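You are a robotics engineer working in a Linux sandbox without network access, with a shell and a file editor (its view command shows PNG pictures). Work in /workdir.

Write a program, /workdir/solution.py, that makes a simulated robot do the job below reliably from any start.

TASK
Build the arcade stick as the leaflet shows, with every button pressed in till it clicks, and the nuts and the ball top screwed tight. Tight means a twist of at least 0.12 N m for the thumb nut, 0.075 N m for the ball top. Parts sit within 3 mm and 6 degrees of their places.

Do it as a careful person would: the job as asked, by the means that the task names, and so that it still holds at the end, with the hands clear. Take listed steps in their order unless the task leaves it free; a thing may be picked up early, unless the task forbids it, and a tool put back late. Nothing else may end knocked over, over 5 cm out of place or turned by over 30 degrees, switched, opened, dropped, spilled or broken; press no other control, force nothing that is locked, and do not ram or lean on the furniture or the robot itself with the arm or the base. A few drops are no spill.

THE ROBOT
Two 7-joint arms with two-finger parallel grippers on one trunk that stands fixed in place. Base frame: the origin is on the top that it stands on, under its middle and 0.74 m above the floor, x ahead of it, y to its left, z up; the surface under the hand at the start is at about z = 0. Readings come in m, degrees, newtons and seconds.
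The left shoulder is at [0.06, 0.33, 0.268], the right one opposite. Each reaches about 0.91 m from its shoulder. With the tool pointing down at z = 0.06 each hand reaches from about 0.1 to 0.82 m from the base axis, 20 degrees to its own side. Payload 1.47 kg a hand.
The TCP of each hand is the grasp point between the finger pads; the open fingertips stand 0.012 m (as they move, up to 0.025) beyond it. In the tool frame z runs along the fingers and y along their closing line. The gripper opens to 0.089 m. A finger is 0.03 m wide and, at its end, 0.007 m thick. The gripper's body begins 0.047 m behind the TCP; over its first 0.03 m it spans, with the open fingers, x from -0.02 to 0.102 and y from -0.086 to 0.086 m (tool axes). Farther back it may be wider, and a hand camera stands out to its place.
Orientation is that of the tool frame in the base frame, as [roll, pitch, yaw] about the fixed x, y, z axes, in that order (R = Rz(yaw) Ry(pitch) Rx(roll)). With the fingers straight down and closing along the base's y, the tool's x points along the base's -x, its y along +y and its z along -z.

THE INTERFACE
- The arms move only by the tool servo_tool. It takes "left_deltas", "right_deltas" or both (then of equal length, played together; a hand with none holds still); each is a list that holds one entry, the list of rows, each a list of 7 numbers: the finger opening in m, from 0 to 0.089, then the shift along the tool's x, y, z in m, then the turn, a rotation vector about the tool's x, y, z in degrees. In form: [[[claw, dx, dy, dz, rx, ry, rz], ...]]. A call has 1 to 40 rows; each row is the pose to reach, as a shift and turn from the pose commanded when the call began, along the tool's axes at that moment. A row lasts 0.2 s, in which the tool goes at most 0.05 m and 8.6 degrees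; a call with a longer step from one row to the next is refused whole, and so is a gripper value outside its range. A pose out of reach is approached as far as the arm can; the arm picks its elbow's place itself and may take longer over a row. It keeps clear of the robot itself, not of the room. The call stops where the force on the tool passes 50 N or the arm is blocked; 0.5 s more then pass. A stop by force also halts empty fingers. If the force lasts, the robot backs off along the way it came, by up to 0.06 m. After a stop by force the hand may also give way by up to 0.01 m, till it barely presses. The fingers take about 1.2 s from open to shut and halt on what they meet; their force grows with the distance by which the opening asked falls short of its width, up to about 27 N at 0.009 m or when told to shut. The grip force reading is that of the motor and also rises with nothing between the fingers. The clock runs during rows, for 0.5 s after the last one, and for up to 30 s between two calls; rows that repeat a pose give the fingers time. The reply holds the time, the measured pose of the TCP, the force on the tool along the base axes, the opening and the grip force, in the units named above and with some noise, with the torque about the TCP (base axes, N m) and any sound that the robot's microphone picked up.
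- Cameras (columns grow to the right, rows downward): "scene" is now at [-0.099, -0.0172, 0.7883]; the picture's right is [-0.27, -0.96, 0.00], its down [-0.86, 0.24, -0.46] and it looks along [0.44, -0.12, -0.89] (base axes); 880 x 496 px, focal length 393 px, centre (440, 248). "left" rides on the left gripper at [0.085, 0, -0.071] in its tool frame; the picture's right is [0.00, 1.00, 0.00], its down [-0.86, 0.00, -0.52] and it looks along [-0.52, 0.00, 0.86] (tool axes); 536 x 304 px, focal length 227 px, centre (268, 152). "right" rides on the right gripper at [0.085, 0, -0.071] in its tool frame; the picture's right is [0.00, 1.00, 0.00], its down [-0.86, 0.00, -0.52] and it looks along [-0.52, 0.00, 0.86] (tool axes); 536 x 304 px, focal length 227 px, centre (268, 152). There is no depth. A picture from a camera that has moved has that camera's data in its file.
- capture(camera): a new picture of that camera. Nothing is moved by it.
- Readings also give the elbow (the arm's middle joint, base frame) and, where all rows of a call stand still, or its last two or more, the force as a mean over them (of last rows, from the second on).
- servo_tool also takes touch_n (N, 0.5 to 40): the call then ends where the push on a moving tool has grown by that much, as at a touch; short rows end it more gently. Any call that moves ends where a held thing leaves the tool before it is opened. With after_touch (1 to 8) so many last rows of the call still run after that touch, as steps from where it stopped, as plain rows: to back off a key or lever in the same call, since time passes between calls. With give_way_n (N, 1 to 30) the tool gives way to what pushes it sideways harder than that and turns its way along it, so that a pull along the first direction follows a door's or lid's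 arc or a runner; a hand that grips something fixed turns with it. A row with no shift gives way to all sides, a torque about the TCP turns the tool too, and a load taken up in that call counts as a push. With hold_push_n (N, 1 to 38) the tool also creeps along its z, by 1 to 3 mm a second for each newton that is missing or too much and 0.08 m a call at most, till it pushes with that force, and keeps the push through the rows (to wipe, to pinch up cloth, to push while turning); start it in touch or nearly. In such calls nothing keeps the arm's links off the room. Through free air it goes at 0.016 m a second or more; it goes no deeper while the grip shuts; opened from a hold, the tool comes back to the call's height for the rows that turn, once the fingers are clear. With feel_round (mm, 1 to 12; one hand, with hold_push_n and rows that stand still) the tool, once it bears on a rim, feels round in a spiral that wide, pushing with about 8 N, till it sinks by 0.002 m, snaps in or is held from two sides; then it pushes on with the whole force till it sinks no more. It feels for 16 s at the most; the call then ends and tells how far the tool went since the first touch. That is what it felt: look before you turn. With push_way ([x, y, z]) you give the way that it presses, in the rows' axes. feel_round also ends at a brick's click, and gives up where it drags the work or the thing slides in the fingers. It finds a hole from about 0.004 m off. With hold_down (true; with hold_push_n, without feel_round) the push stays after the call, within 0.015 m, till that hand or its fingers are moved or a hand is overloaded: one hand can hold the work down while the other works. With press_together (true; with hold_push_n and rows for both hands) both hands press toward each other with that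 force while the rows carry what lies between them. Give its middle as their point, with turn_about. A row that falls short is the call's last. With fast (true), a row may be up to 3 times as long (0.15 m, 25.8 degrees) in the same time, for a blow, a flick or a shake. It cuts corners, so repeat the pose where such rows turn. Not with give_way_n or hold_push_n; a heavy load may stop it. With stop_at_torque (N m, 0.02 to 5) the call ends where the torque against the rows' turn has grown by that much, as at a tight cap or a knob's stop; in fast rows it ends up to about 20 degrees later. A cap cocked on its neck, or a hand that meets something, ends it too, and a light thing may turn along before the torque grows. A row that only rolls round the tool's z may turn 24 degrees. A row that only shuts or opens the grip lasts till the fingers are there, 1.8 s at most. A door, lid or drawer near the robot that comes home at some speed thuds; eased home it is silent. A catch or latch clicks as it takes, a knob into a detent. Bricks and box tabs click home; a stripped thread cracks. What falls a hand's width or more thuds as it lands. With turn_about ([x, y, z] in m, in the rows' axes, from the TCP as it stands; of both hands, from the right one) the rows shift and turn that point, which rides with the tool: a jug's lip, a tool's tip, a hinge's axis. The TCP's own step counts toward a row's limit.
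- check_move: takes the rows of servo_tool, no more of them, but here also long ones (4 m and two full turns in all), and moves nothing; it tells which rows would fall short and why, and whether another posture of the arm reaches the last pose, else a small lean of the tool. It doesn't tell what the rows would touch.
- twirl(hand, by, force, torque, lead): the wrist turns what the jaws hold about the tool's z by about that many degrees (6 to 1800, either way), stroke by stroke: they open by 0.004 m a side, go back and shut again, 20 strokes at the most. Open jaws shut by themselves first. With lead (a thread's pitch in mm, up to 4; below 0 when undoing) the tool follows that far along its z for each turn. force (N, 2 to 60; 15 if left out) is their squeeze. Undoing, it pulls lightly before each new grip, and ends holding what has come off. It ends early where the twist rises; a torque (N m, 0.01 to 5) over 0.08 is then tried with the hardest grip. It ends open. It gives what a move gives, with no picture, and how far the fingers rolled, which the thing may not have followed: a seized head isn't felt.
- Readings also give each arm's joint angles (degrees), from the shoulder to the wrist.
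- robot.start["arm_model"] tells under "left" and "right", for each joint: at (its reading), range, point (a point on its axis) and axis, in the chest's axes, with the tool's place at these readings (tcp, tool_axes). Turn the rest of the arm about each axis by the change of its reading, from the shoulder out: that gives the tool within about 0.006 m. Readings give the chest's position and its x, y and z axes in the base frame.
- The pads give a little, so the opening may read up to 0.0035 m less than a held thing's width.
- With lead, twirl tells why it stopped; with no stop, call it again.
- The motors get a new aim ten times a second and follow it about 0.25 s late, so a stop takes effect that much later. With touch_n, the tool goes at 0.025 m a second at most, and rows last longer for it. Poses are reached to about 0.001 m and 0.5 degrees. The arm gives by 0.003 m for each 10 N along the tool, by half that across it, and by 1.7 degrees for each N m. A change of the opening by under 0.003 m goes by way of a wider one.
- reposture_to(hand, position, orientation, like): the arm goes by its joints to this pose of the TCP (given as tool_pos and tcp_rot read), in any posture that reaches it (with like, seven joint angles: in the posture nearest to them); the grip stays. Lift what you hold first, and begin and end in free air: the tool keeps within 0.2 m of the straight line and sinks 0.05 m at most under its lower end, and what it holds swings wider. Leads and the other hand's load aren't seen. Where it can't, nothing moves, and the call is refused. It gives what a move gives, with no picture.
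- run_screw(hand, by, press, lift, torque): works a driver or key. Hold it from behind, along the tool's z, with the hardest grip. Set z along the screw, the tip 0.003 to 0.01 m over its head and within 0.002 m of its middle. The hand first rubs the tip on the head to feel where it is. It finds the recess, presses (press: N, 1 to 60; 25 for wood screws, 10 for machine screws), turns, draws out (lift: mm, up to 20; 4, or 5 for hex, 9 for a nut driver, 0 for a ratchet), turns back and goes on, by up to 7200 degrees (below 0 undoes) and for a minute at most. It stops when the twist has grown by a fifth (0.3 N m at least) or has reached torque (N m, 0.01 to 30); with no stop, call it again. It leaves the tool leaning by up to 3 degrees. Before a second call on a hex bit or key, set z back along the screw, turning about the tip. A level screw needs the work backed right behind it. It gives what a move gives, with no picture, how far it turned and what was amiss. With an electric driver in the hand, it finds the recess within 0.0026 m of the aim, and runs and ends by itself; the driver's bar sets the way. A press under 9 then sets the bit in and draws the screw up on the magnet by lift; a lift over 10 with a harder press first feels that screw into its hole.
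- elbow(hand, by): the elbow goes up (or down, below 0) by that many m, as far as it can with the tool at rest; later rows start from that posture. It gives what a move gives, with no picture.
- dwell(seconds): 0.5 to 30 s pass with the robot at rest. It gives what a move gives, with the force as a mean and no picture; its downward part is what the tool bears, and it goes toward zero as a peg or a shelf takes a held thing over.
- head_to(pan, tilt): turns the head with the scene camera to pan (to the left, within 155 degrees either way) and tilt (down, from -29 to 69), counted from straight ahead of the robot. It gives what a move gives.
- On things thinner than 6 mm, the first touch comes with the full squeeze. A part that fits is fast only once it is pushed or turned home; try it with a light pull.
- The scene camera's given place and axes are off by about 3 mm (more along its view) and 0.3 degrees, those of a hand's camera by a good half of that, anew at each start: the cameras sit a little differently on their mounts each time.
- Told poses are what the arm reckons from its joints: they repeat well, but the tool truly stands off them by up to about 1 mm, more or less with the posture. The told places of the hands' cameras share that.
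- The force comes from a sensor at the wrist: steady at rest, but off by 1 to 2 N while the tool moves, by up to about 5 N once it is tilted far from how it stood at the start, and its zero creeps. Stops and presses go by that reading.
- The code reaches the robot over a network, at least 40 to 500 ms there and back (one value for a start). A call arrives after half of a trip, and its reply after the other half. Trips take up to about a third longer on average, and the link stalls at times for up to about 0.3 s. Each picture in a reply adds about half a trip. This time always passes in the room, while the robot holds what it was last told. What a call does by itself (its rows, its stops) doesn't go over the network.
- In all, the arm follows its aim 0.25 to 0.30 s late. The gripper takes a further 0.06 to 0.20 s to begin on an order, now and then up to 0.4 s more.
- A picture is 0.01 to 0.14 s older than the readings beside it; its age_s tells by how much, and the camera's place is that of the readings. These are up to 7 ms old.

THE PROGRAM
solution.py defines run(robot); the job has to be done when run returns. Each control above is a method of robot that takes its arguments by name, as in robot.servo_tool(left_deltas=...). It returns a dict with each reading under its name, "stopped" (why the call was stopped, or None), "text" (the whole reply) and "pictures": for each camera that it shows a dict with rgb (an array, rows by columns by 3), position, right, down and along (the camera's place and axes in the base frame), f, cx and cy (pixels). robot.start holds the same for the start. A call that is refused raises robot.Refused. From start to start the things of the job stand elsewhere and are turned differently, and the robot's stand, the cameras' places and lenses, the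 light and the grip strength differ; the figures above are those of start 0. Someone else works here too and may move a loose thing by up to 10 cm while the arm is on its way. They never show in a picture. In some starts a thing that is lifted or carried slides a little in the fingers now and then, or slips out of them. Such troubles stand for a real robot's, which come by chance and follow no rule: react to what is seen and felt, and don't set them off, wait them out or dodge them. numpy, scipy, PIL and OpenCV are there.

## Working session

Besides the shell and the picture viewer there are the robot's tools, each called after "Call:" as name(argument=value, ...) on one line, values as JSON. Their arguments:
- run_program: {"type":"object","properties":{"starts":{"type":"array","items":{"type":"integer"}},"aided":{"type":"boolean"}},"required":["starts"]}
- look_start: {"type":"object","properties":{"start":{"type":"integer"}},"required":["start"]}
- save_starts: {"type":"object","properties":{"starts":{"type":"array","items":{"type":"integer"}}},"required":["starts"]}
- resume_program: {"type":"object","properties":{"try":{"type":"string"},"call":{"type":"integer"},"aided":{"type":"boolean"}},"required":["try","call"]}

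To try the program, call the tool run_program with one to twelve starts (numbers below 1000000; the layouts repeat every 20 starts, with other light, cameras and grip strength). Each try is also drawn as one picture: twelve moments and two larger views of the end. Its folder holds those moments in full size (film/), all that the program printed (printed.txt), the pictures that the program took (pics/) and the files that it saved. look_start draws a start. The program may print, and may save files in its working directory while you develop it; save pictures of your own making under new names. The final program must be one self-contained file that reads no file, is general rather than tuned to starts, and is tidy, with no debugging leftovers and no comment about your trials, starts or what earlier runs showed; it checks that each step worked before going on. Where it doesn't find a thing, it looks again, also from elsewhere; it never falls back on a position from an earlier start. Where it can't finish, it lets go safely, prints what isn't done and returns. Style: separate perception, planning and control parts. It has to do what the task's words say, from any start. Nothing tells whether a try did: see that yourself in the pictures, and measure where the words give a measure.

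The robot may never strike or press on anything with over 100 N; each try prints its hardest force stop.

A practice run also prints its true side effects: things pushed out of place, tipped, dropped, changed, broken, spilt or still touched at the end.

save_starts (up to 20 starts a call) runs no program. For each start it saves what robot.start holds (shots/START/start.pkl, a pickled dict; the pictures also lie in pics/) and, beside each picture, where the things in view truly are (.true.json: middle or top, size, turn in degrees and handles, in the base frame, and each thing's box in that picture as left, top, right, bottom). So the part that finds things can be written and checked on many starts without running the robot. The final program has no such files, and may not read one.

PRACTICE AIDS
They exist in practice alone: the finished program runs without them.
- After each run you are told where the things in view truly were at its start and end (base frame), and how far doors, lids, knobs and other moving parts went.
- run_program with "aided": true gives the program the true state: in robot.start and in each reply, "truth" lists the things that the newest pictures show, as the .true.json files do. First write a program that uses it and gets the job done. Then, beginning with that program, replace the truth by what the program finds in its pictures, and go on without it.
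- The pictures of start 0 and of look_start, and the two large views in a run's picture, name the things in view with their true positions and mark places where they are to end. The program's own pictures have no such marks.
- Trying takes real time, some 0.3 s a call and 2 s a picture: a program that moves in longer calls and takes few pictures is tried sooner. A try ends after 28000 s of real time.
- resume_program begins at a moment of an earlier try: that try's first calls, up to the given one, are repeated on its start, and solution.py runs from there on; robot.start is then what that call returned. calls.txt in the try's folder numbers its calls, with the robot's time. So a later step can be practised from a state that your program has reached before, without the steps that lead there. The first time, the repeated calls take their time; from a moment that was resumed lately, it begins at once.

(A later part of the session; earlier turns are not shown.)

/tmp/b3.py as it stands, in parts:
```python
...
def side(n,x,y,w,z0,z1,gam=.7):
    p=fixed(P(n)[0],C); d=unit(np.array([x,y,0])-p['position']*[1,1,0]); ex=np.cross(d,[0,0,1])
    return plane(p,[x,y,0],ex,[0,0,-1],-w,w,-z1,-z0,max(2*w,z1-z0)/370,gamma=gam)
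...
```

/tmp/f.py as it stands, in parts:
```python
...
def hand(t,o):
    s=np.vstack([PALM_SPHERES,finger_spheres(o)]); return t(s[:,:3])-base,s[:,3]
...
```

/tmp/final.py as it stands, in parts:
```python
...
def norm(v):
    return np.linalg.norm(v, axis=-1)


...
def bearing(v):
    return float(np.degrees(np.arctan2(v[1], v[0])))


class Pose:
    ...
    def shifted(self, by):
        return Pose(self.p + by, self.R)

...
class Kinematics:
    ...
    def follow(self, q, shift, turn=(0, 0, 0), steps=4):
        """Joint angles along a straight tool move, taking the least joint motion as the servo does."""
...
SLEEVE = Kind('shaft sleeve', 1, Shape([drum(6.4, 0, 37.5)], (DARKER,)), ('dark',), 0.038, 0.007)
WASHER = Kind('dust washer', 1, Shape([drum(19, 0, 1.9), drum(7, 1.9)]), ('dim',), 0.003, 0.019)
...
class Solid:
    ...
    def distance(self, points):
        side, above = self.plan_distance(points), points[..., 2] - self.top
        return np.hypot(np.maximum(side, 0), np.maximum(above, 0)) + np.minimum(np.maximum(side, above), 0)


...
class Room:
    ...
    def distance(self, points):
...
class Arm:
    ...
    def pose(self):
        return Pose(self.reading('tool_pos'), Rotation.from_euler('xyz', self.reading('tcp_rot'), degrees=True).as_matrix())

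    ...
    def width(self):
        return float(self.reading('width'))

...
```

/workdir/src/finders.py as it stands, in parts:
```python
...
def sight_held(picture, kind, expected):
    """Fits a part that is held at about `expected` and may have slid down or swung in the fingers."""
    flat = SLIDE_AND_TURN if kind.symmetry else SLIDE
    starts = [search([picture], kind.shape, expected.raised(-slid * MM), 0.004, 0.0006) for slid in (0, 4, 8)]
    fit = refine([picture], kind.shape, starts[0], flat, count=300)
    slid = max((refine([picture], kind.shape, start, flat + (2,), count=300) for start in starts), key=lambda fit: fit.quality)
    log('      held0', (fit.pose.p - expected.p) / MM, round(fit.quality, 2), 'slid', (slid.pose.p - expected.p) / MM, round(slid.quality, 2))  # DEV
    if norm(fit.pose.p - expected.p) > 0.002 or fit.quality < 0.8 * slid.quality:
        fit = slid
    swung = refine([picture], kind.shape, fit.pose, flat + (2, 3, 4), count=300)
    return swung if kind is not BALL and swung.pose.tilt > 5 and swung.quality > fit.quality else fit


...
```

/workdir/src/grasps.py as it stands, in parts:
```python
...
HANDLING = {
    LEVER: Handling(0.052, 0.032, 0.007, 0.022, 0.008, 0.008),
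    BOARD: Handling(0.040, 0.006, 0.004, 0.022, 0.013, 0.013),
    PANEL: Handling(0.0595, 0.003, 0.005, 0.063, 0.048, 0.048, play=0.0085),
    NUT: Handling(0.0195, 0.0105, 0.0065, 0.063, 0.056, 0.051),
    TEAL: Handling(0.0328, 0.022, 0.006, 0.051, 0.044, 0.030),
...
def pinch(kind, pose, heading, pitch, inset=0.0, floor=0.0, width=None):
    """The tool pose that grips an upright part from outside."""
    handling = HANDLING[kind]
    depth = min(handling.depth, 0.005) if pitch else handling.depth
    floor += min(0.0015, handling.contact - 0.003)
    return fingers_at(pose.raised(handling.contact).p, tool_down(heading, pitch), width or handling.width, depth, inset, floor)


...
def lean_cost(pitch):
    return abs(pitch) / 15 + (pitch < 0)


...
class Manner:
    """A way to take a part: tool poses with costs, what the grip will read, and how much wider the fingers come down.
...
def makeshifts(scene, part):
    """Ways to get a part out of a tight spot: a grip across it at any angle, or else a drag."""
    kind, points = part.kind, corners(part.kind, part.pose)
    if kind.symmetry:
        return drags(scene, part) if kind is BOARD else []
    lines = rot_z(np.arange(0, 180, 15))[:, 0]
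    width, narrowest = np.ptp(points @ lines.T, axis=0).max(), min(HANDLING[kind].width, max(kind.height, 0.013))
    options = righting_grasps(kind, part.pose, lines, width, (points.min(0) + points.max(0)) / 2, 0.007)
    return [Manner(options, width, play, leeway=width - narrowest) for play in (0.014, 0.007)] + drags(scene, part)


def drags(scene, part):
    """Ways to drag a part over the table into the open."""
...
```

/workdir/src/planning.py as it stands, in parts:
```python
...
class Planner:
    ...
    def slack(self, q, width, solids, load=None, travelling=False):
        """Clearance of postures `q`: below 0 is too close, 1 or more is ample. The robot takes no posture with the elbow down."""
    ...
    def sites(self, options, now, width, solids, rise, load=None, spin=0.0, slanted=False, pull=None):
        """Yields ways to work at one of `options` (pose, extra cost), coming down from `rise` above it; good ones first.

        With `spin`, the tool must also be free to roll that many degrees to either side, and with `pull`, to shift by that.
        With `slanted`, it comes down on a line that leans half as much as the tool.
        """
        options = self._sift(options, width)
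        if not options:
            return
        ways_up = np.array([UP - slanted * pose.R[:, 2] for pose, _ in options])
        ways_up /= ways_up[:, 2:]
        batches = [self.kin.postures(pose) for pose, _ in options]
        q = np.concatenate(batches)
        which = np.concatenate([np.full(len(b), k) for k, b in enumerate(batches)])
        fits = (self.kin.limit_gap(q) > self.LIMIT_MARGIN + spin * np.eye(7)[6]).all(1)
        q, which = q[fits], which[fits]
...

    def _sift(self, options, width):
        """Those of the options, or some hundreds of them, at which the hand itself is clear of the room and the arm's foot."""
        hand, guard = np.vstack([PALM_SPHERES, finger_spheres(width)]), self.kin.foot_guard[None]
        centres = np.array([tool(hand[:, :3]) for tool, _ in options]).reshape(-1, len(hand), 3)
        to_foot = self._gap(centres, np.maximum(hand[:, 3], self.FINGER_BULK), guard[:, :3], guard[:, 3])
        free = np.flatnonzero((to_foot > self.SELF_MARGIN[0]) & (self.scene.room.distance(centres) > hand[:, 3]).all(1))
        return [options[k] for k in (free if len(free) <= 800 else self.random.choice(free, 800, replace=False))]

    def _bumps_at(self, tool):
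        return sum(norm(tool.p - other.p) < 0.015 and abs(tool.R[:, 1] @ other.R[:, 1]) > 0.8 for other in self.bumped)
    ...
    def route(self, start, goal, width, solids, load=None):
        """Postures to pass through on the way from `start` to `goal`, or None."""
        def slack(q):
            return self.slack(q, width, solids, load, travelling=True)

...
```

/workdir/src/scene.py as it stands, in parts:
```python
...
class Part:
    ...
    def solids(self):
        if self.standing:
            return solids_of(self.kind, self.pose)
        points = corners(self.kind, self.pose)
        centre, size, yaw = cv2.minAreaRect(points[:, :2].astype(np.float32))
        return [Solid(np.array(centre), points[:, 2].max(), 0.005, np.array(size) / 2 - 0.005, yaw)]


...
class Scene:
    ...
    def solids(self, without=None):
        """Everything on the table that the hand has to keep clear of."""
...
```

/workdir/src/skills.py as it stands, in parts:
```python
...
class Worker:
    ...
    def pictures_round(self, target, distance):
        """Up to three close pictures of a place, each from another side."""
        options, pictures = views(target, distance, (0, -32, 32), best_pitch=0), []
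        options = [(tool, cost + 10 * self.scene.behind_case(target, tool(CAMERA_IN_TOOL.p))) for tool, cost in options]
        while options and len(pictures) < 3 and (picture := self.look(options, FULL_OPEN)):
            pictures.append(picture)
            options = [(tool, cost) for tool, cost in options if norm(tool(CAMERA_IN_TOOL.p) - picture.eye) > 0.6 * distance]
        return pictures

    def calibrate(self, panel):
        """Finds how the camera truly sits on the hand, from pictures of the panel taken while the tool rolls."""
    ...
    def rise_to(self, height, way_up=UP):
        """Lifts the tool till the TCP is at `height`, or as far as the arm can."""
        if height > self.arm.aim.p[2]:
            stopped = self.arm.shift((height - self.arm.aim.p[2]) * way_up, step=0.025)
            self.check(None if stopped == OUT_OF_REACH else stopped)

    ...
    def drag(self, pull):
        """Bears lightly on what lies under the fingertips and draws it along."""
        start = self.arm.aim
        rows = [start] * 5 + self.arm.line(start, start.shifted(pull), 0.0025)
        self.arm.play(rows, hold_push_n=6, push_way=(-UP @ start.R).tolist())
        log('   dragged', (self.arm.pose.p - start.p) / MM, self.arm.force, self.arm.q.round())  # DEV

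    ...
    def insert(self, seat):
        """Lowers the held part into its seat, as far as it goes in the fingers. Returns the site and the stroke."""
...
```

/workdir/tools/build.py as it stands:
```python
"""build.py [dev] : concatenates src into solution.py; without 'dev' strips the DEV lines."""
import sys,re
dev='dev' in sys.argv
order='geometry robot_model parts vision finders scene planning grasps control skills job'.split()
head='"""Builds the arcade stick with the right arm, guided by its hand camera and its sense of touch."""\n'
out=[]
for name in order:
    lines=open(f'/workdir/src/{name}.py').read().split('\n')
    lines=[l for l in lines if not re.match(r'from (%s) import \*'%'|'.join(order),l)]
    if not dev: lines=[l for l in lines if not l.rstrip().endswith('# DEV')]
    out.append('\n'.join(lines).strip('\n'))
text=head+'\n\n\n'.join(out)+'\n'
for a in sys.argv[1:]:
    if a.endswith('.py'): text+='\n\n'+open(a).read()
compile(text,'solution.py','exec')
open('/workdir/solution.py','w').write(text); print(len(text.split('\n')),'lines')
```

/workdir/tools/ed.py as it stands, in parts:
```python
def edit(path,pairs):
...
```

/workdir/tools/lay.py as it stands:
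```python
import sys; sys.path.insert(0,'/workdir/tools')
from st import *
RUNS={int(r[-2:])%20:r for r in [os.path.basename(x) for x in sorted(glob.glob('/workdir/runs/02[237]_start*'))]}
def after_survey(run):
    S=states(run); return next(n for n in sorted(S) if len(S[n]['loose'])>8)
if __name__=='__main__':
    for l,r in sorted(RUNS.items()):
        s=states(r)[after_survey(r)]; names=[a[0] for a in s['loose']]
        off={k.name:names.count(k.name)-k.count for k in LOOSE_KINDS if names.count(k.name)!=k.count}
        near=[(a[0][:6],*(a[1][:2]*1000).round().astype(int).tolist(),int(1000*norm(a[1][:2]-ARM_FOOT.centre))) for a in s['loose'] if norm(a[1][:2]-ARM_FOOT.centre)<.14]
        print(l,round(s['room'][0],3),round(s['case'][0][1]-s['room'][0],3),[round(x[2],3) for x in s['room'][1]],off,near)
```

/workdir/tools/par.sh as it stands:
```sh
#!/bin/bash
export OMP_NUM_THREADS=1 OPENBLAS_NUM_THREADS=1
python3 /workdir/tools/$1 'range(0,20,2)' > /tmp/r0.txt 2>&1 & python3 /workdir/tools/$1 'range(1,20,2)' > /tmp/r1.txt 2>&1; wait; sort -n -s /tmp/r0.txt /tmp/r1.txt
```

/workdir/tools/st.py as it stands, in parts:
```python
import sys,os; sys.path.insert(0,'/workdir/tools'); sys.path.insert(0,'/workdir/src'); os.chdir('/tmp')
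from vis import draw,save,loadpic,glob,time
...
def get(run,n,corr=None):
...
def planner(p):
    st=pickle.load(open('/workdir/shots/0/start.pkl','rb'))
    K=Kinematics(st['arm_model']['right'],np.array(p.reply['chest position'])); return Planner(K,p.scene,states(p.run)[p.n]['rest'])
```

```bash
cd /workdir && cat > /tmp/w/e.py <<'EOF'
import sys; sys.path.insert(0,'/workdir/tools')
from ed import edit
edit('finders.py',[('''    """Fits a part that is held at about `expected` and may have slid down or swung in the fingers."""
''','''    """Fits a part that is held at about `expected` and may have slid down or swung in the fingers.

    The slender sleeve tells little of its distance, so only a long slide of it is believed.
    """
'''),
('''    if norm(fit.pose.p - expected.p) > 0.002 or fit.quality < 0.8 * slid.quality:
        fit = slid
''','''    believable = kind is not SLEEVE or abs(slid.pose.p[2] - expected.p[2]) > 0.005 or fit.quality < 0.45
    if believable and (norm(fit.pose.p - expected.p) > 0.002 or fit.quality < 0.8 * slid.quality):
        fit = slid
''')])
edit('skills.py',[('''        """Up to three close pictures of a place, each from another side."""
''','''        """Up to three close pictures of a place, each from another side. Ends high enough to shut the fingers on nothing."""
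'''),
('''> 0.6 * distance]
        return pictures
''','''> 0.6 * distance]
        self.rise_to(self.CARRY_HEIGHT)
        return pictures
''')])
edit('grasps.py',[('''    """Ways to get a part out of a tight spot: a grip across it at any angle, or else a drag."""
''','''    """Ways to get a part out of a tight spot: a finely chosen pinch, a grip across it at any angle, or else a drag."""
'''),
('''    return [Manner(options, width, play, leeway=width - narrowest) for play in (0.014, 0.007)] + drags(scene, part)
''','''    across = [Manner(options, width, play, leeway=width - narrowest) for play in (0.014, 0.007)]
    return fine_pinches(part) + across + drags(scene, part)


def fine_pinches(part):
    """Ways to pinch a standing round part from any side, anywhere along the fingers' width."""
    if not part.standing or part.kind is WASHER:
        return []
    choices = itertools.product(range(0, 360, 5), (12, 16, 20, 25, 30, 42), np.linspace(-0.011, 0.011, 12))
    options = [(pinch(part.kind, part.pose, heading, pitch, inset, part.pose.p[2] * part.fallen), lean_cost(pitch) + 200 * abs(inset))
               for heading, pitch, inset in choices]
    return [Manner(options, HANDLING[part.kind].width, 0.008)]
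''')])
edit('planning.py',[('''        options = self._sift(options, width)
''','''        options = self._sift(options, width, solids)
'''),
('''    def _sift(self, options, width):
        """Those of the options, or some hundreds of them, at which the hand itself is clear of the room and the arm's foot."""
''','''    def _sift(self, options, width, solids):
        """Those of the options, or some hundreds of them, at which the hand itself is clear of the room, the things and the arm's foot."""
'''),
('''        free = np.flatnonzero((to_foot > self.SELF_MARGIN[0]) & (self.scene.room.distance(centres) > hand[:, 3]).all(1))
''','''        free = np.flatnonzero((to_foot > self.SELF_MARGIN[0]) & (self.scene.room.distance(centres) > hand[:, 3]).all(1))
        for solid in solids:
            free = free[(solid.distance(centres[free]) > hand[:, 3]).all(1)]
''')])
EOF
python3 /tmp/w/e.py; grep -n "class Solid" -A32 src/scene.py
cat > /tmp/w/a.py <<'EOF'
import sys; sys.path.insert(0,'/workdir/tools')
from st import *
p=get('052_start155',546); P=planner(p); sc=p.scene
part=[x for x in sc.loose if x.kind is SLEEVE][0]; print(part.pose.p, sc.case.p, sc.case.yaw)
now=np.array(p.reply['right_joint angles']); base=part.pose
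for dx,dy in ((0,0),(-0.003,0),(-0.006,0),(0.004,0),(0.008,0),(0,-0.01),(0,0.01)):
  part.pose=base.shifted((dx,dy,0)); t=time.time(); ways=makeshifts(sc,part); print('dx',dx,dy,round(time.time()-t,1))
  for m in ways[:3]:
    t=time.time(); width=m.width+m.play
    s=list(itertools.islice(P.sites(m.options,now,width,sc.solids(part),0.095,slanted=True),8))
    print('  ',len(m.options),round(time.time()-t,1),[(round(x.cost,1),round(180-x.work.tilt),round(bearing(x.work.R[:,0])),round(float(P.slack(P.kin.follow(x.q,-0.095*x.way_up)[-1][None],width,sc.solids(part))[0]),2),P.route(now,x.q,width,sc.solids()) is not None) for x in s[::3]])
EOF
timeout 300 python3 /tmp/w/a.py
```

```text
[ 0.15 -0.32  0.  ] [ 0.26 -0.38  0.  ] -89.43575830702378
dx 0 0 0.5
   5184 0.6 [(13.1, 25, 10, 0.08, True), (14.3, 25, 10, 0.08, True), (21.0, 20, 10, 0.16, True)]
   720 0.0 []
   720 0.0 []
dx -0.003 0 0.5
   5184 0.5 [(14.4, 25, 10, 0.03, True), (15.6, 25, 10, 0.03, True), (21.2, 20, 10, 0.06, True)]
   720 0.0 []
   720 0.0 []
dx -0.006 0 0.5
   5184 0.2 [(16.1, 25, 10, 0.03, True), (16.8, 25, 10, 0.03, True), (22.7, 25, 10, 0.02, True)]
   720 0.0 []
   720 0.0 []
dx 0.004 0 0.5
   5184 0.6 [(12.2, 25, 10, 0.05, True), (13.2, 25, 10, 0.05, True), (20.6, 20, 10, 0.12, True)]
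   720 0.0 []
   720 0.0 []
dx 0.008 0 0.6
   5184 0.6 [(13.0, 25, 10, 0.02, True), (13.6, 25, 10, 0.02, True), (20.6, 20, 10, 0.09, True)]
   720 0.0 []
   720 0.0 []
dx 0 -0.01 0.5
   5184 0.4 [(20.9, 20, -5, 0.04, True), (21.0, 20, -5, 0.04, True)]
   720 0.0 []
   720 0.0 []
dx 0 0.01 0.5
   5184 0.8 [(12.0, 25, 10, 0.14, True), (12.4, 25, 10, 0.14, True), (15.9, 25, 10, 0.14, True)]
   720 0.0 []
   720 0.0 []
```

```bash
cd /workdir && timeout 200 tools/par.sh reach.py 2>&1 | cut -c1-200; python3 tools/build.py && python3 tools/lint.py; awk 'length>150' solution.py | wc -l
```

```text
0 
1 
2 
3 
4 
5 
6 
7 
8 
10 
11 
12 
13 
14 
15 shaft [154, -316] None/None/19.7b
16 
17 
18 
19 teal b[83, -412] None/None/None; white [139, -285] None/None/10.0
2553 lines
2368             print('The arcade stick is built.')
2371             print(f'Stopped because {trouble}. Not done: {left}.')
2548             print(f'The hand could not withdraw: {trouble}.')
0
```

Call:
run_program(starts=[155,164,165,166,167,168,169,170,171,172,173,174])

```text
start 155: the program ran to its end; ended at 1283 s after 677 calls; force stops 0; side effects: none; picture: runs/053_start155/film.png
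truly, at the start (base frame, m): encoder board middle [0.419, -0.258, 0.006], turned 86.0 degrees; lever unit middle [0.474, -0.413, 0.042], turned -40.0 degrees; control panel middle [0.198, -0.164, 0.014], turned -6.0 degrees; shaft sleeve middle [0.155, -0.317, 0.019], turned 142.0 degrees; dust washer middle [0.365, -0.075, 0.011], turned 53.0 degrees; thumb nut middle [0.374, -0.346, 0.008], turned 63.0 degrees; thumb nut middle [0.432, -0.588, 0.008], turned -107.0 degrees; thumb nut middle [0.422, -0.637, 0.008], turned -21.0 degrees; thumb nut middle [0.496, -0.691, 0.008], turned -57.0 degrees; orange button middle [0.311, -0.588, 0.014], turned 167.0 degrees; orange button middle [0.396, -0.522, 0.014], turned 117.0 degrees; orange button middle [0.223, -0.728, 0.014], turned 57.0 degrees; teal button middle [0.329, -0.68, 0.014], turned 4.0 degrees; teal button middle [0.446, -0.75, 0.014], turned 39.0 degrees; teal button middle [0.485, -0.613, 0.014], turned 0.0 degrees; white button middle [0.023, -0.486, 0.014], turned 27.0 degrees
truly, at the end (base frame, m): encoder board middle [0.295, -0.42, 0.019], turned -90.0 degrees; lever unit middle [0.259, -0.322, 0.05], turned 1.0 degrees; control panel middle [0.265, -0.38, 0.05], turned -90.0 degrees; shaft sleeve middle [0.259, -0.322, 0.061], turned 23.0 degrees; dust washer middle [0.26, -0.322, 0.052], turned 23.0 degrees; thumb nut middle [0.202, -0.281, 0.059], turned 18.0 degrees; thumb nut middle [0.328, -0.478, 0.059], turned -149.0 degrees; thumb nut middle [0.328, -0.282, 0.059], turned -173.0 degrees; orange button middle [0.234, -0.458, 0.045], turned 138.0 degrees; orange button middle [0.237, -0.42, 0.045], turned 132.0 degrees; orange button middle [0.229, -0.382, 0.045], turned -4.0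 degrees; teal button middle [0.272, -0.458, 0.045], turned 51.0 degrees; teal button middle [0.267, -0.382, 0.045], turned 27.0 degrees; teal button middle [0.275, -0.42, 0.045], turned 42.0 degrees; white button middle [0.315, -0.405, 0.045], turned -125.0 degrees; white button middle [0.315, -0.372, 0.045], turned 40.0 degrees
The arcade stick is built.

start 164: the program ran to its end; ended at 1227 s after 636 calls; force stops 0; side effects: none; picture: runs/053_start164/film.png
truly, at the start (base frame, m): encoder board middle [0.4, 0.024, 0.006], turned -28.0 degrees; lever unit middle [0.411, -0.181, 0.042], turned -137.0 degrees; control panel middle [0.178, -0.057, 0.014], turned -5.0 degrees; shaft sleeve middle [0.423, -0.48, 0.019], turned 9.0 degrees; dust washer middle [0.502, -0.126, 0.011], turned 98.0 degrees; thumb nut middle [0.337, -0.436, 0.008], turned 177.0 degrees; thumb nut middle [0.264, -0.511, 0.008], turned -162.0 degrees; thumb nut middle [0.045, -0.493, 0.008], turned 20.0 degrees; thumb nut middle [0.282, -0.426, 0.008], turned 119.0 degrees; orange button middle [0.506, -0.361, 0.014], turned 178.0 degrees; orange button middle [0.194, -0.503, 0.014], turned -121.0 degrees; orange button middle [0.343, -0.647, 0.014], turned 130.0 degrees; teal button middle [0.483, -0.493, 0.014], turned -56.0 degrees; teal button middle [0.537, -0.584, 0.014], turned 57.0 degrees; teal button middle [0.13, -0.584, 0.014], turned 164.0 degrees; white button middle [0.197, -0.593, 0.014], turned -140.0 degrees
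truly, at the end (base frame, m): encoder board middle [0.295, -0.319, 0.019], turned -90.0 degrees; lever unit middle [0.259, -0.221, 0.05], turned -89.0 degrees; control panel middle [0.264, -0.278, 0.05], turned -91.0 degrees; shaft sleeve middle [0.259, -0.221, 0.061], turned -150.0 degrees; dust washer middle [0.259, -0.222, 0.052], turned 97.0 degrees; thumb nut middle [0.202, -0.181, 0.059], turned -128.0 degrees; thumb nut middle [0.328, -0.181, 0.059], turned 85.0 degrees; thumb nut middle [0.327, -0.377, 0.059], turned 117.0 degrees; thumb nut middle [0.201, -0.377, 0.059], turned 57.0 degrees; orange button middle [0.236, -0.318, 0.045], turned -172.0 degrees; orange button middle [0.231, -0.356, 0.045], turned 28.0 degrees; orange button middle [0.228, -0.28, 0.045], turned 69.0 degrees; teal button middle [0.274, -0.319, 0.045], turned 16.0 degrees; teal button middle [0.269, -0.357, 0.045], turned 78.0 degrees; teal button middle [0.266, -0.28, 0.045], turned -140.0 degrees; white button middle [0.314, -0.304, 0.045], turned -127.0 degrees
The arcade stick is built.

start 165: the program ran to its end; ended at 1136 s after 657 calls; force stops 0; side effects: none; picture: runs/053_start165/film.png
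truly, at the start (base frame, m): encoder board middle [0.376, -0.043, 0.006], turned 65.0 degrees; lever unit middle [0.412, -0.153, 0.042], turned -31.0 degrees; control panel middle [0.203, -0.06, 0.014], turned -6.0 degrees; shaft sleeve middle [0.43, -0.375, 0.019], turned -179.0 degrees; dust washer middle [0.495, -0.051, 0.011], turned 103.0 degrees; thumb nut middle [0.491, -0.354, 0.008], turned -51.0 degrees; thumb nut middle [0.357, -0.43, 0.008], turned -87.0 degrees; thumb nut middle [0.391, -0.232, 0.008], turned -12.0 degrees; thumb nut middle [0.382, -0.595, 0.008], turned 157.0 degrees; orange button middle [0.288, -0.656, 0.014], turned 5.0 degrees; orange button middle [0.12, -0.577, 0.014], turned 162.0 degrees; orange button middle [0.471, -0.47, 0.014], turned -77.0 degrees; teal button middle [0.301, -0.512, 0.014], turned -64.0 degrees; teal button middle [0.162, -0.473, 0.014], turned -17.0 degrees; teal button middle [0.454, -0.288, 0.014], turned -144.0 degrees; white button middle [0.382, -0.481, 0.014], turned 28.0 degrees
truly, at the end (base frame, m): encoder board middle [0.295, -0.32, 0.019], turned -90.0 degrees; lever unit middle [0.259, -0.221, 0.05], turned 1.0 degrees; control panel middle [0.266, -0.279, 0.05], turned -90.0 degrees; shaft sleeve middle [0.259, -0.221, 0.061], turned 18.0 degrees; dust washer middle [0.259, -0.221, 0.052], turned 88.0 degrees; thumb nut middle [0.328, -0.181, 0.059], turned 172.0 degrees; thumb nut middle [0.202, -0.377, 0.059], turned -172.0 degrees; thumb nut middle [0.202, -0.181, 0.059], turned -14.0 degrees; thumb nut middle [0.328, -0.377, 0.059], turned 156.0 degrees; orange button middle [0.234, -0.357, 0.045], turned -38.0 degrees; orange button middle [0.238, -0.319, 0.045], turned 161.0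 degrees; orange button middle [0.23, -0.281, 0.045], turned -169.0 degrees; teal button middle [0.276, -0.319, 0.045], turned 56.0 degrees; teal button middle [0.272, -0.357, 0.045], turned -124.0 degrees; teal button middle [0.268, -0.281, 0.045], turned -133.0 degrees; white button middle [0.316, -0.336, 0.045], turned 49.0 degrees
The arcade stick is built.

start 166: the program ran to its end; ended at 1133 s after 593 calls; force stops 0; side effects: none; picture: runs/053_start166/film.png
truly, at the start (base frame, m): encoder board middle [0.458, -0.38, 0.006], turned -108.0 degrees; lever unit middle [0.494, -0.285, 0.042], turned -118.0 degrees; control panel middle [0.246, -0.114, 0.014], turned -6.0 degrees; shaft sleeve middle [0.424, -0.304, 0.019], turned 137.0 degrees; dust washer middle [0.444, -0.144, 0.011], turned 86.0 degrees; thumb nut middle [0.18, -0.574, 0.008], turned 58.0 degrees; thumb nut middle [0.468, -0.634, 0.008], turned -30.0 degrees; thumb nut middle [0.493, -0.589, 0.008], turned 112.0 degrees; thumb nut middle [0.398, -0.618, 0.008], turned 158.0 degrees; orange button middle [0.358, -0.697, 0.014], turned 29.0 degrees; orange button middle [0.273, -0.595, 0.014], turned 14.0 degrees; orange button middle [0.477, -0.5, 0.014], turned -143.0 degrees; teal button middle [0.329, -0.577, 0.014], turned 3.0 degrees; teal button middle [0.246, -0.674, 0.014], turned 60.0 degrees; teal button middle [0.139, -0.463, 0.014], turned 60.0 degrees; white button middle [0.226, -0.739, 0.014], turned 155.0 degrees
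truly, at the end (base frame, m): encoder board middle [0.295, -0.42, 0.019], turned -90.0 degrees; lever unit middle [0.259, -0.322, 0.05], turned -89.0 degrees; control panel middle [0.265, -0.381, 0.05], turned -90.0 degrees; shaft sleeve middle [0.259, -0.322, 0.061], turned -71.0 degrees; dust washer middle [0.259, -0.322, 0.052], turned 101.0 degrees; thumb nut middle [0.203, -0.479, 0.059], turned 36.0 degrees; thumb nut middle [0.329, -0.478, 0.059], turned -46.0 degrees; thumb nut middle [0.202, -0.283, 0.059], turned 10.0 degrees; thumb nut middle [0.328, -0.282, 0.059], turned -3.0 degrees; orange button middle [0.237, -0.421, 0.045], turned -17.0 degrees; orange button middle [0.229, -0.383, 0.045], turned -59.0 degrees; orange button middle [0.234, -0.459, 0.045], turned -71.0 degrees; teal button middle [0.272, -0.459, 0.045], turned -146.0 degrees; teal button middle [0.275, -0.421, 0.045], turned 87.0 degrees; teal button middle [0.267, -0.383, 0.045], turned 4.0 degrees; white button middle [0.315, -0.405, 0.045], turned -110.0 degrees
The arcade stick is built.

start 167: the program ran to its end; ended at 1377 s after 821 calls; force stops 0; side effects: none; picture: runs/053_start167/film.png
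truly, at the start (base frame, m): encoder board middle [0.389, 0.134, 0.006], turned -122.0 degrees; lever unit middle [0.405, -0.122, 0.042], turned -62.0 degrees; control panel middle [0.196, 0.048, 0.014], turned 5.0 degrees; shaft sleeve middle [0.499, -0.231, 0.019], turned -145.0 degrees; dust washer middle [0.499, -0.086, 0.011], turned 93.0 degrees; thumb nut middle [0.409, -0.514, 0.008], turned -176.0 degrees; thumb nut middle [0.319, -0.401, 0.008], turned -86.0 degrees; thumb nut middle [0.281, -0.326, 0.008], turned -113.0 degrees; orange button middle [0.418, -0.362, 0.014], turned -88.0 degrees; orange button middle [0.09, -0.221, 0.014], turned 83.0 degrees; teal button middle [0.303, -0.457, 0.014], turned 78.0 degrees; teal button middle [0.448, -0.279, 0.014], turned 21.0 degrees; white button middle [0.037, -0.177, 0.014], turned 36.0 degrees; white button middle [0.417, -0.46, 0.014], turned 97.0 degrees; white button middle [0.15, -0.189, 0.014], turned -28.0 degrees; ball top middle [0.404, -0.222, 0.016], turned -169.0 degrees
truly, at the end (base frame, m): encoder board middle [0.295, -0.219, 0.019], turned -90.0 degrees; lever unit middle [0.259, -0.121, 0.05], turned -89.0 degrees; control panel middle [0.265, -0.178, 0.05], turned -90.0 degrees; shaft sleeve middle [0.259, -0.122, 0.061], turned 71.0 degrees; dust washer middle [0.258, -0.121, 0.052], turned 108.0 degrees; thumb nut middle [0.202, -0.081, 0.059], turned 155.0 degrees; thumb nut middle [0.328, -0.277, 0.059], turned -155.0 degrees; thumb nut middle [0.328, -0.081, 0.059], turned 98.0 degrees; thumb nut middle [0.202, -0.277, 0.059], turned 171.0 degrees; orange button middle [0.237, -0.219, 0.045], turned 14.0 degrees; orange button middle [0.229, -0.181, 0.045], turned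 -154.0 degrees; orange button middle [0.233, -0.257, 0.045], turned 58.0 degrees; teal button middle [0.275, -0.218, 0.045], turned 138.0 degrees; teal button middle [0.271, -0.256, 0.045], turned -79.0 degrees; teal button middle [0.267, -0.18, 0.045], turned 48.0 degrees; white button middle [0.315, -0.236, 0.045], turned 67.0 degrees
The arcade stick is built.

start 168: the program ran to its end; ended at 1482 s after 675 calls; force stops 0; side effects: none; picture: runs/053_start168/film.png
truly, at the start (base frame, m): encoder board middle [0.482, 0.117, 0.006], turned -80.0 degrees; lever unit middle [0.436, -0.165, 0.042], turned 156.0 degrees; control panel middle [0.293, 0.029, 0.014], turned 4.0 degrees; shaft sleeve middle [0.497, 0.051, 0.019], turned 23.0 degrees; dust washer middle [0.447, 0.031, 0.011], turned 87.0 degrees; thumb nut middle [0.418, -0.417, 0.008], turned 175.0 degrees; thumb nut middle [0.343, -0.345, 0.008], turned 143.0 degrees; thumb nut middle [0.098, -0.167, 0.008], turned -118.0 degrees; orange button middle [0.488, -0.235, 0.014], turned -15.0 degrees; orange button middle [0.382, -0.277, 0.014], turned 148.0 degrees; orange button middle [0.067, -0.517, 0.014], turned -172.0 degrees; teal button middle [0.339, -0.402, 0.014], turned -69.0 degrees; teal button middle [0.38, -0.484, 0.014], turned 93.0 degrees; white button middle [0.092, -0.111, 0.014], turned -176.0 degrees; white button middle [0.307, -0.552, 0.014], turned 71.0 degrees; ball top middle [0.458, -0.038, 0.016], turned 27.0 degrees
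truly, at the end (base frame, m): encoder board middle [0.295, -0.219, 0.019], turned -90.0 degrees; lever unit middle [0.259, -0.121, 0.05], turned -179.0 degrees; control panel middle [0.265, -0.179, 0.05], turned -90.0 degrees; shaft sleeve middle [0.259, -0.122, 0.061], turned -171.0 degrees; dust washer middle [0.258, -0.122, 0.052], turned 84.0 degrees; thumb nut middle [0.202, -0.277, 0.059], turned 175.0 degrees; thumb nut middle [0.202, -0.081, 0.059], turned -164.0 degrees; thumb nut middle [0.328, -0.081, 0.059], turned 11.0 degrees; thumb nut middle [0.328, -0.277, 0.059], turned 152.0 degrees; orange button middle [0.229, -0.181, 0.045], turned -87.0 degrees; orange button middle [0.234, -0.257, 0.045], turned 146.0 degrees; orange button middle [0.237, -0.219, 0.045], turned -155.0 degrees; teal button middle [0.275, -0.219, 0.045], turned 109.0 degrees; teal button middle [0.272, -0.257, 0.045], turned -12.0 degrees; teal button middle [0.267, -0.181, 0.045], turned 138.0 degrees; white button middle [0.315, -0.237, 0.045], turned 124.0 degrees
The arcade stick is built.

start 169: the program ran to its end; ended at 1350 s after 795 calls; force stops 0; side effects: none; picture: runs/053_start169/film.png
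truly, at the start (base frame, m): encoder board middle [0.461, -0.346, 0.006], turned 27.0 degrees; lever unit middle [0.425, -0.251, 0.042], turned -92.0 degrees; control panel middle [0.224, -0.119, 0.014], turned -26.0 degrees; shaft sleeve middle [0.382, -0.464, 0.019], turned -45.0 degrees; dust washer middle [0.409, -0.177, 0.011], turned 75.0 degrees; thumb nut middle [0.146, -0.51, 0.008], turned 32.0 degrees; thumb nut middle [0.367, -0.28, 0.008], turned 110.0 degrees; thumb nut middle [0.474, -0.637, 0.008], turned -52.0 degrees; thumb nut middle [0.385, -0.367, 0.008], turned 12.0 degrees; orange button middle [0.316, -0.524, 0.014], turned 98.0 degrees; orange button middle [0.237, -0.56, 0.014], turned -172.0 degrees; orange button middle [0.258, -0.639, 0.014], turned 171.0 degrees; teal button middle [0.071, -0.6, 0.014], turned 111.0 degrees; teal button middle [0.399, -0.63, 0.014], turned -46.0 degrees; teal button middle [0.054, -0.509, 0.014], turned 150.0 degrees; white button middle [0.41, -0.723, 0.014], turned -100.0 degrees
truly, at the end (base frame, m): encoder board middle [0.294, -0.42, 0.019], turned -91.0 degrees; lever unit middle [0.259, -0.322, 0.05], turned -89.0 degrees; control panel middle [0.264, -0.381, 0.05], turned -90.0 degrees; shaft sleeve middle [0.258, -0.322, 0.061], turned 166.0 degrees; dust washer middle [0.258, -0.321, 0.052], turned 75.0 degrees; thumb nut middle [0.202, -0.282, 0.059], turned -41.0 degrees; thumb nut middle [0.201, -0.478, 0.059], turned 71.0 degrees; thumb nut middle [0.327, -0.478, 0.059], turned -60.0 degrees; thumb nut middle [0.328, -0.282, 0.059], turned -163.0 degrees; orange button middle [0.232, -0.459, 0.045], turned 169.0 degrees; orange button middle [0.236, -0.421, 0.045], turned 128.0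 degrees; orange button middle [0.228, -0.383, 0.045], turned 108.0 degrees; teal button middle [0.27, -0.459, 0.045], turned 12.0 degrees; teal button middle [0.274, -0.421, 0.045], turned 63.0 degrees; teal button middle [0.266, -0.383, 0.045], turned -146.0 degrees; white button middle [0.314, -0.406, 0.045], turned -8.0 degrees
The arcade stick is built.

start 170: the program ran to its end; ended at 1425 s after 712 calls; force stops 0; side effects: none; picture: runs/053_start170/film.png
truly, at the start (base frame, m): encoder board middle [0.445, -0.415, 0.006], turned -108.0 degrees; lever unit middle [0.489, -0.321, 0.042], turned -91.0 degrees; control panel middle [0.225, -0.163, 0.014], turned -3.0 degrees; shaft sleeve middle [0.508, -0.237, 0.019], turned 3.0 degrees; dust washer middle [0.494, -0.165, 0.011], turned 99.0 degrees; thumb nut middle [0.479, -0.712, 0.008], turned -152.0 degrees; thumb nut middle [0.373, -0.421, 0.008], turned 155.0 degrees; thumb nut middle [0.298, -0.666, 0.008], turned -104.0 degrees; thumb nut middle [0.391, -0.678, 0.008], turned 81.0 degrees; orange button middle [0.476, -0.612, 0.014], turned -32.0 degrees; orange button middle [0.41, -0.558, 0.014], turned 43.0 degrees; orange button middle [0.38, -0.499, 0.014], turned 166.0 degrees; teal button middle [0.056, -0.574, 0.014], turned -101.0 degrees; teal button middle [0.399, -0.751, 0.014], turned 55.0 degrees; teal button middle [0.179, -0.633, 0.014], turned -38.0 degrees; white button middle [0.156, -0.538, 0.014], turned -139.0 degrees
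truly, at the end (base frame, m): encoder board middle [0.296, -0.418, 0.019], turned -90.0 degrees; lever unit middle [0.259, -0.321, 0.05], turned -89.0 degrees; control panel middle [0.266, -0.379, 0.05], turned -90.0 degrees; shaft sleeve middle [0.259, -0.321, 0.061], turned 33.0 degrees; dust washer middle [0.259, -0.321, 0.052], turned 112.0 degrees; thumb nut middle [0.329, -0.477, 0.059], turned 123.0 degrees; thumb nut middle [0.203, -0.477, 0.059], turned 125.0 degrees; thumb nut middle [0.202, -0.281, 0.059], turned 171.0 degrees; thumb nut middle [0.328, -0.281, 0.059], turned -72.0 degrees; orange button middle [0.234, -0.457, 0.045], turned -62.0 degrees; orange button middle [0.23, -0.381, 0.045], turned -56.0 degrees; orange button middle [0.238, -0.419, 0.045], turned -134.0 degrees; teal button middle [0.272, -0.457, 0.045], turned -34.0 degrees; teal button middle [0.276, -0.419, 0.045], turned 107.0 degrees; teal button middle [0.268, -0.381, 0.045], turned 18.0 degrees; white button middle [0.316, -0.436, 0.045], turned -107.0 degrees
The arcade stick is built.

start 171: the program ran to its end; ended at 1071 s after 615 calls; force stops 0; side effects: none; picture: runs/053_start171/film.png
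truly, at the start (base frame, m): encoder board middle [0.453, -0.509, 0.006], turned -143.0 degrees; lever unit middle [0.4, -0.36, 0.042], turned 171.0 degrees; control panel middle [0.191, -0.126, 0.014], turned 1.0 degrees; shaft sleeve middle [0.224, -0.563, 0.019], turned 174.0 degrees; dust washer middle [0.466, -0.16, 0.011], turned 93.0 degrees; thumb nut middle [0.349, -0.203, 0.008], turned 41.0 degrees; thumb nut middle [0.332, -0.621, 0.008], turned -19.0 degrees; thumb nut middle [0.302, -0.706, 0.008], turned -100.0 degrees; thumb nut middle [0.141, -0.656, 0.008], turned -88.0 degrees; orange button middle [0.043, -0.512, 0.014], turned 10.0 degrees; orange button middle [0.391, -0.275, 0.014], turned -137.0 degrees; orange button middle [0.27, -0.551, 0.014], turned 76.0 degrees; teal button middle [0.48, -0.373, 0.014], turned -1.0 degrees; teal button middle [0.242, -0.678, 0.014], turned 121.0 degrees; teal button middle [0.145, -0.593, 0.014], turned 42.0 degrees; white button middle [0.416, -0.439, 0.014], turned -161.0 degrees
truly, at the end (base frame, m): encoder board middle [0.293, -0.419, 0.019], turned -90.0 degrees; lever unit middle [0.257, -0.321, 0.05], turned -179.0 degrees; control panel middle [0.262, -0.378, 0.05], turned -90.0 degrees; shaft sleeve middle [0.258, -0.321, 0.061], turned -108.0 degrees; dust washer middle [0.258, -0.321, 0.052], turned -117.0 degrees; thumb nut middle [0.326, -0.477, 0.059], turned -51.0 degrees; thumb nut middle [0.2, -0.281, 0.059], turned 161.0 degrees; thumb nut middle [0.326, -0.281, 0.059], turned -151.0 degrees; orange button middle [0.234, -0.418, 0.045], turned -141.0 degrees; orange button middle [0.226, -0.38, 0.045], turned 100.0 degrees; orange button middle [0.23, -0.456, 0.045], turned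 34.0 degrees; teal button middle [0.264, -0.38, 0.045], turned -12.0 degrees; teal button middle [0.268, -0.456, 0.045], turned 136.0 degrees; teal button middle [0.272, -0.418, 0.045], turned 131.0 degrees; white button middle [0.312, -0.403, 0.045], turned -176.0 degrees; white button middle [0.312, -0.37, 0.045], turned 112.0 degrees
The arcade stick is built.

start 172: the program ran to its end; ended at 1313 s after 721 calls; force stops 0; side effects: none; picture: runs/053_start172/film.png
truly, at the start (base frame, m): encoder board middle [0.402, -0.185, 0.006], turned 96.0 degrees; lever unit middle [0.398, 0.014, 0.042], turned -87.0 degrees; control panel middle [0.211, 0.146, 0.014], turned -5.0 degrees; shaft sleeve middle [0.504, -0.179, 0.019], turned 38.0 degrees; dust washer middle [0.434, 0.145, 0.011], turned 118.0 degrees; thumb nut middle [0.378, -0.419, 0.008], turned -47.0 degrees; thumb nut middle [0.408, -0.082, 0.008], turned -101.0 degrees; thumb nut middle [0.227, 0.029, 0.008], turned -33.0 degrees; thumb nut middle [0.374, -0.277, 0.008], turned 98.0 degrees; orange button middle [0.469, -0.233, 0.014], turned -142.0 degrees; orange button middle [0.447, -0.323, 0.014], turned -23.0 degrees; teal button middle [0.376, -0.472, 0.014], turned -156.0 degrees; teal button middle [0.135, -0.177, 0.014], turned 104.0 degrees; teal button middle [0.217, -0.487, 0.014], turned -117.0 degrees; white button middle [0.361, -0.36, 0.014], turned -32.0 degrees; white button middle [0.493, -0.101, 0.014], turned -87.0 degrees
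truly, at the end (base frame, m): encoder board middle [0.296, -0.17, 0.019], turned -90.0 degrees; lever unit middle [0.259, -0.072, 0.05], turned -88.0 degrees; control panel middle [0.265, -0.13, 0.05], turned -90.0 degrees; shaft sleeve middle [0.258, -0.073, 0.061], turned 129.0 degrees; dust washer middle [0.258, -0.073, 0.052], turned 138.0 degrees; thumb nut middle [0.328, -0.228, 0.059], turned -111.0 degrees; thumb nut middle [0.202, -0.229, 0.059], turned -124.0 degrees; thumb nut middle [0.327, -0.032, 0.059], turned -104.0 degrees; thumb nut middle [0.201, -0.033, 0.059], turned -12.0 degrees; orange button middle [0.233, -0.209, 0.045], turned 147.0 degrees; orange button middle [0.237, -0.17, 0.045], turned 12.0 degrees; orange button middle [0.229, -0.133, 0.045], turned -84.0 degrees; teal button middle [0.275, -0.17, 0.045], turned -123.0 degrees; teal button middle [0.267, -0.132, 0.045], turned 59.0 degrees; teal button middle [0.271, -0.208, 0.045], turned -86.0 degrees; white button middle [0.315, -0.155, 0.045], turned -62.0 degrees
The arcade stick is built.

start 173: the program ran to its end; ended at 1314 s after 724 calls; force stops 0; side effects: none; picture: runs/053_start173/film.png
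truly, at the start (base frame, m): encoder board middle [0.419, -0.263, 0.006], turned -8.0 degrees; lever unit middle [0.472, -0.003, 0.042], turned 159.0 degrees; control panel middle [0.274, -0.036, 0.014], turned 1.0 degrees; shaft sleeve middle [0.479, -0.252, 0.019], turned 148.0 degrees; dust washer middle [0.492, -0.088, 0.011], turned 98.0 degrees; thumb nut middle [0.335, -0.142, 0.008], turned 6.0 degrees; thumb nut middle [0.489, -0.392, 0.008], turned -126.0 degrees; thumb nut middle [0.301, -0.617, 0.008], turned 18.0 degrees; thumb nut middle [0.421, -0.335, 0.008], turned -8.0 degrees; orange button middle [0.099, -0.442, 0.014], turned 164.0 degrees; orange button middle [0.381, -0.598, 0.014], turned -8.0 degrees; orange button middle [0.399, -0.519, 0.014], turned -13.0 degrees; teal button middle [0.503, -0.518, 0.014], turned 59.0 degrees; teal button middle [0.106, -0.506, 0.014], turned 119.0 degrees; teal button middle [0.221, -0.459, 0.014], turned 172.0 degrees; white button middle [0.232, -0.582, 0.014], turned -110.0 degrees
truly, at the end (base frame, m): encoder board middle [0.296, -0.32, 0.019], turned -90.0 degrees; lever unit middle [0.259, -0.223, 0.05], turned -178.0 degrees; control panel middle [0.265, -0.281, 0.05], turned -89.0 degrees; shaft sleeve middle [0.259, -0.223, 0.061], turned -166.0 degrees; dust washer middle [0.259, -0.223, 0.052], turned 128.0 degrees; thumb nut middle [0.329, -0.379, 0.059], turned -67.0 degrees; thumb nut middle [0.201, -0.183, 0.059], turned -61.0 degrees; thumb nut middle [0.203, -0.379, 0.059], turned -16.0 degrees; thumb nut middle [0.327, -0.183, 0.059], turned -144.0 degrees; orange button middle [0.229, -0.284, 0.045], turned -150.0 degrees; orange button middle [0.238, -0.322, 0.045], turned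 -18.0 degrees; orange button middle [0.234, -0.36, 0.045], turned -101.0 degrees; teal button middle [0.276, -0.321, 0.045], turned 101.0 degrees; teal button middle [0.267, -0.283, 0.045], turned -121.0 degrees; teal button middle [0.272, -0.359, 0.045], turned -168.0 degrees; white button middle [0.316, -0.306, 0.045], turned -94.0 degrees
The arcade stick is built.

start 174: the program ran to its end; ended at 1324 s after 655 calls; force stops 0; side effects: none; picture: runs/053_start174/film.png
truly, at the start (base frame, m): encoder board middle [0.413, -0.067, 0.006], turned 71.0 degrees; lever unit middle [0.405, 0.028, 0.042], turned -70.0 degrees; control panel middle [0.247, 0.196, 0.014], turned 0.0 degrees; shaft sleeve middle [0.299, 0.078, 0.019], turned 169.0 degrees; dust washer middle [0.496, 0.118, 0.011], turned 99.0 degrees; thumb nut middle [0.285, -0.278, 0.008], turned 75.0 degrees; thumb nut middle [0.218, -0.435, 0.008], turned 92.0 degrees; thumb nut middle [0.271, -0.39, 0.008], turned -69.0 degrees; thumb nut middle [0.257, -0.222, 0.008], turned 45.0 degrees; orange button middle [0.511, -0.375, 0.014], turned 10.0 degrees; orange button middle [0.474, -0.207, 0.014], turned -105.0 degrees; teal button middle [0.373, -0.415, 0.014], turned 14.0 degrees; teal button middle [0.269, -0.324, 0.014], turned 8.0 degrees; white button middle [0.425, -0.314, 0.014], turned 88.0 degrees; white button middle [0.478, -0.319, 0.014], turned -103.0 degrees; ball top middle [0.399, -0.171, 0.016], turned 152.0 degrees
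truly, at the end (base frame, m): encoder board middle [0.295, -0.119, 0.019], turned -90.0 degrees; lever unit middle [0.258, -0.022, 0.05], turned -88.0 degrees; control panel middle [0.264, -0.079, 0.05], turned -89.0 degrees; shaft sleeve middle [0.258, -0.022, 0.061], turned -33.0 degrees; dust washer middle [0.257, -0.022, 0.052], turned 100.0 degrees; thumb nut middle [0.327, 0.019, 0.059], turned 18.0 degrees; thumb nut middle [0.328, -0.177, 0.059], turned 81.0 degrees; thumb nut middle [0.201, 0.018, 0.059], turned 103.0 degrees; thumb nut middle [0.202, -0.178, 0.059], turned 4.0 degrees; orange button middle [0.233, -0.158, 0.045], turned 80.0 degrees; orange button middle [0.228, -0.082, 0.045], turned -17.0 degrees; orange button middle [0.237, -0.12, 0.045], turned -84.0 degrees; teal button middle [0.275, -0.119, 0.045], turned 72.0 degrees; teal button middle [0.271, -0.157, 0.045], turned 79.0 degrees; teal button middle [0.266, -0.081, 0.045], turned 125.0 degrees; white button middle [0.315, -0.104, 0.045], turned 58.0 degrees
The arcade stick is built.
```

```bash
cd /workdir && cp -r src backup/src_1545 && cp solution.py backup/solution_053.py && ls runs/053_start164 runs/053_start164/film | head -40; head -5 runs/053_start164/calls.txt | cut -c1-300; grep -i "twirl" runs/053_start164/calls.txt | cut -c1-400; for d in runs/053*; do echo "$d snap=$(grep -c -i 'snap\|click' $d/calls.txt) thud=$(grep -c -i thud $d/calls.txt) left=$(grep -c 'left the tool' $d/calls.txt) crack=$(grep -c -i crack $d/calls.txt) twirl=$(grep -c twirl $d/calls.txt)"; done
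```

```text
runs/053_start164:
calls.txt
film
film.png
pics
printed.txt
solution.py

runs/053_start164/film:
00_0s.png
01_40s.png
02_96s.png
03_137s.png
04_194s.png
05_275s.png
06_423s.png
07_588s.png
08_728s.png
09_851s.png
10_1048s.png
11_1227s.png
1 3.7 s reposture_to
2 5.9 s servo_tool
3 8.6 s reposture_to
4 9.9 s dwell
5 10.2 s capture
146 302.1 s twirl
200 439.4 s twirl
256 575.9 s twirl
299 690.8 s twirl
625 1220.2 s twirl
runs/053_start155 snap=0 thud=0 left=0 crack=0 twirl=5
runs/053_start164 snap=0 thud=0 left=0 crack=0 twirl=5
runs/053_start165 snap=0 thud=0 left=0 crack=0 twirl=5
runs/053_start166 snap=0 thud=0 left=0 crack=0 twirl=5
runs/053_start167 snap=0 thud=0 left=0 crack=0 twirl=5
runs/053_start168 snap=0 thud=0 left=0 crack=0 twirl=7
runs/053_start169 snap=0 thud=0 left=0 crack=0 twirl=5
runs/053_start170 snap=0 thud=0 left=0 crack=0 twirl=19
runs/053_start171 snap=0 thud=0 left=0 crack=0 twirl=7
runs/053_start172 snap=0 thud=0 left=0 crack=0 twirl=5
runs/053_start173 snap=0 thud=0 left=0 crack=0 twirl=6
runs/053_start174 snap=0 thud=0 left=0 crack=0 twirl=6
```

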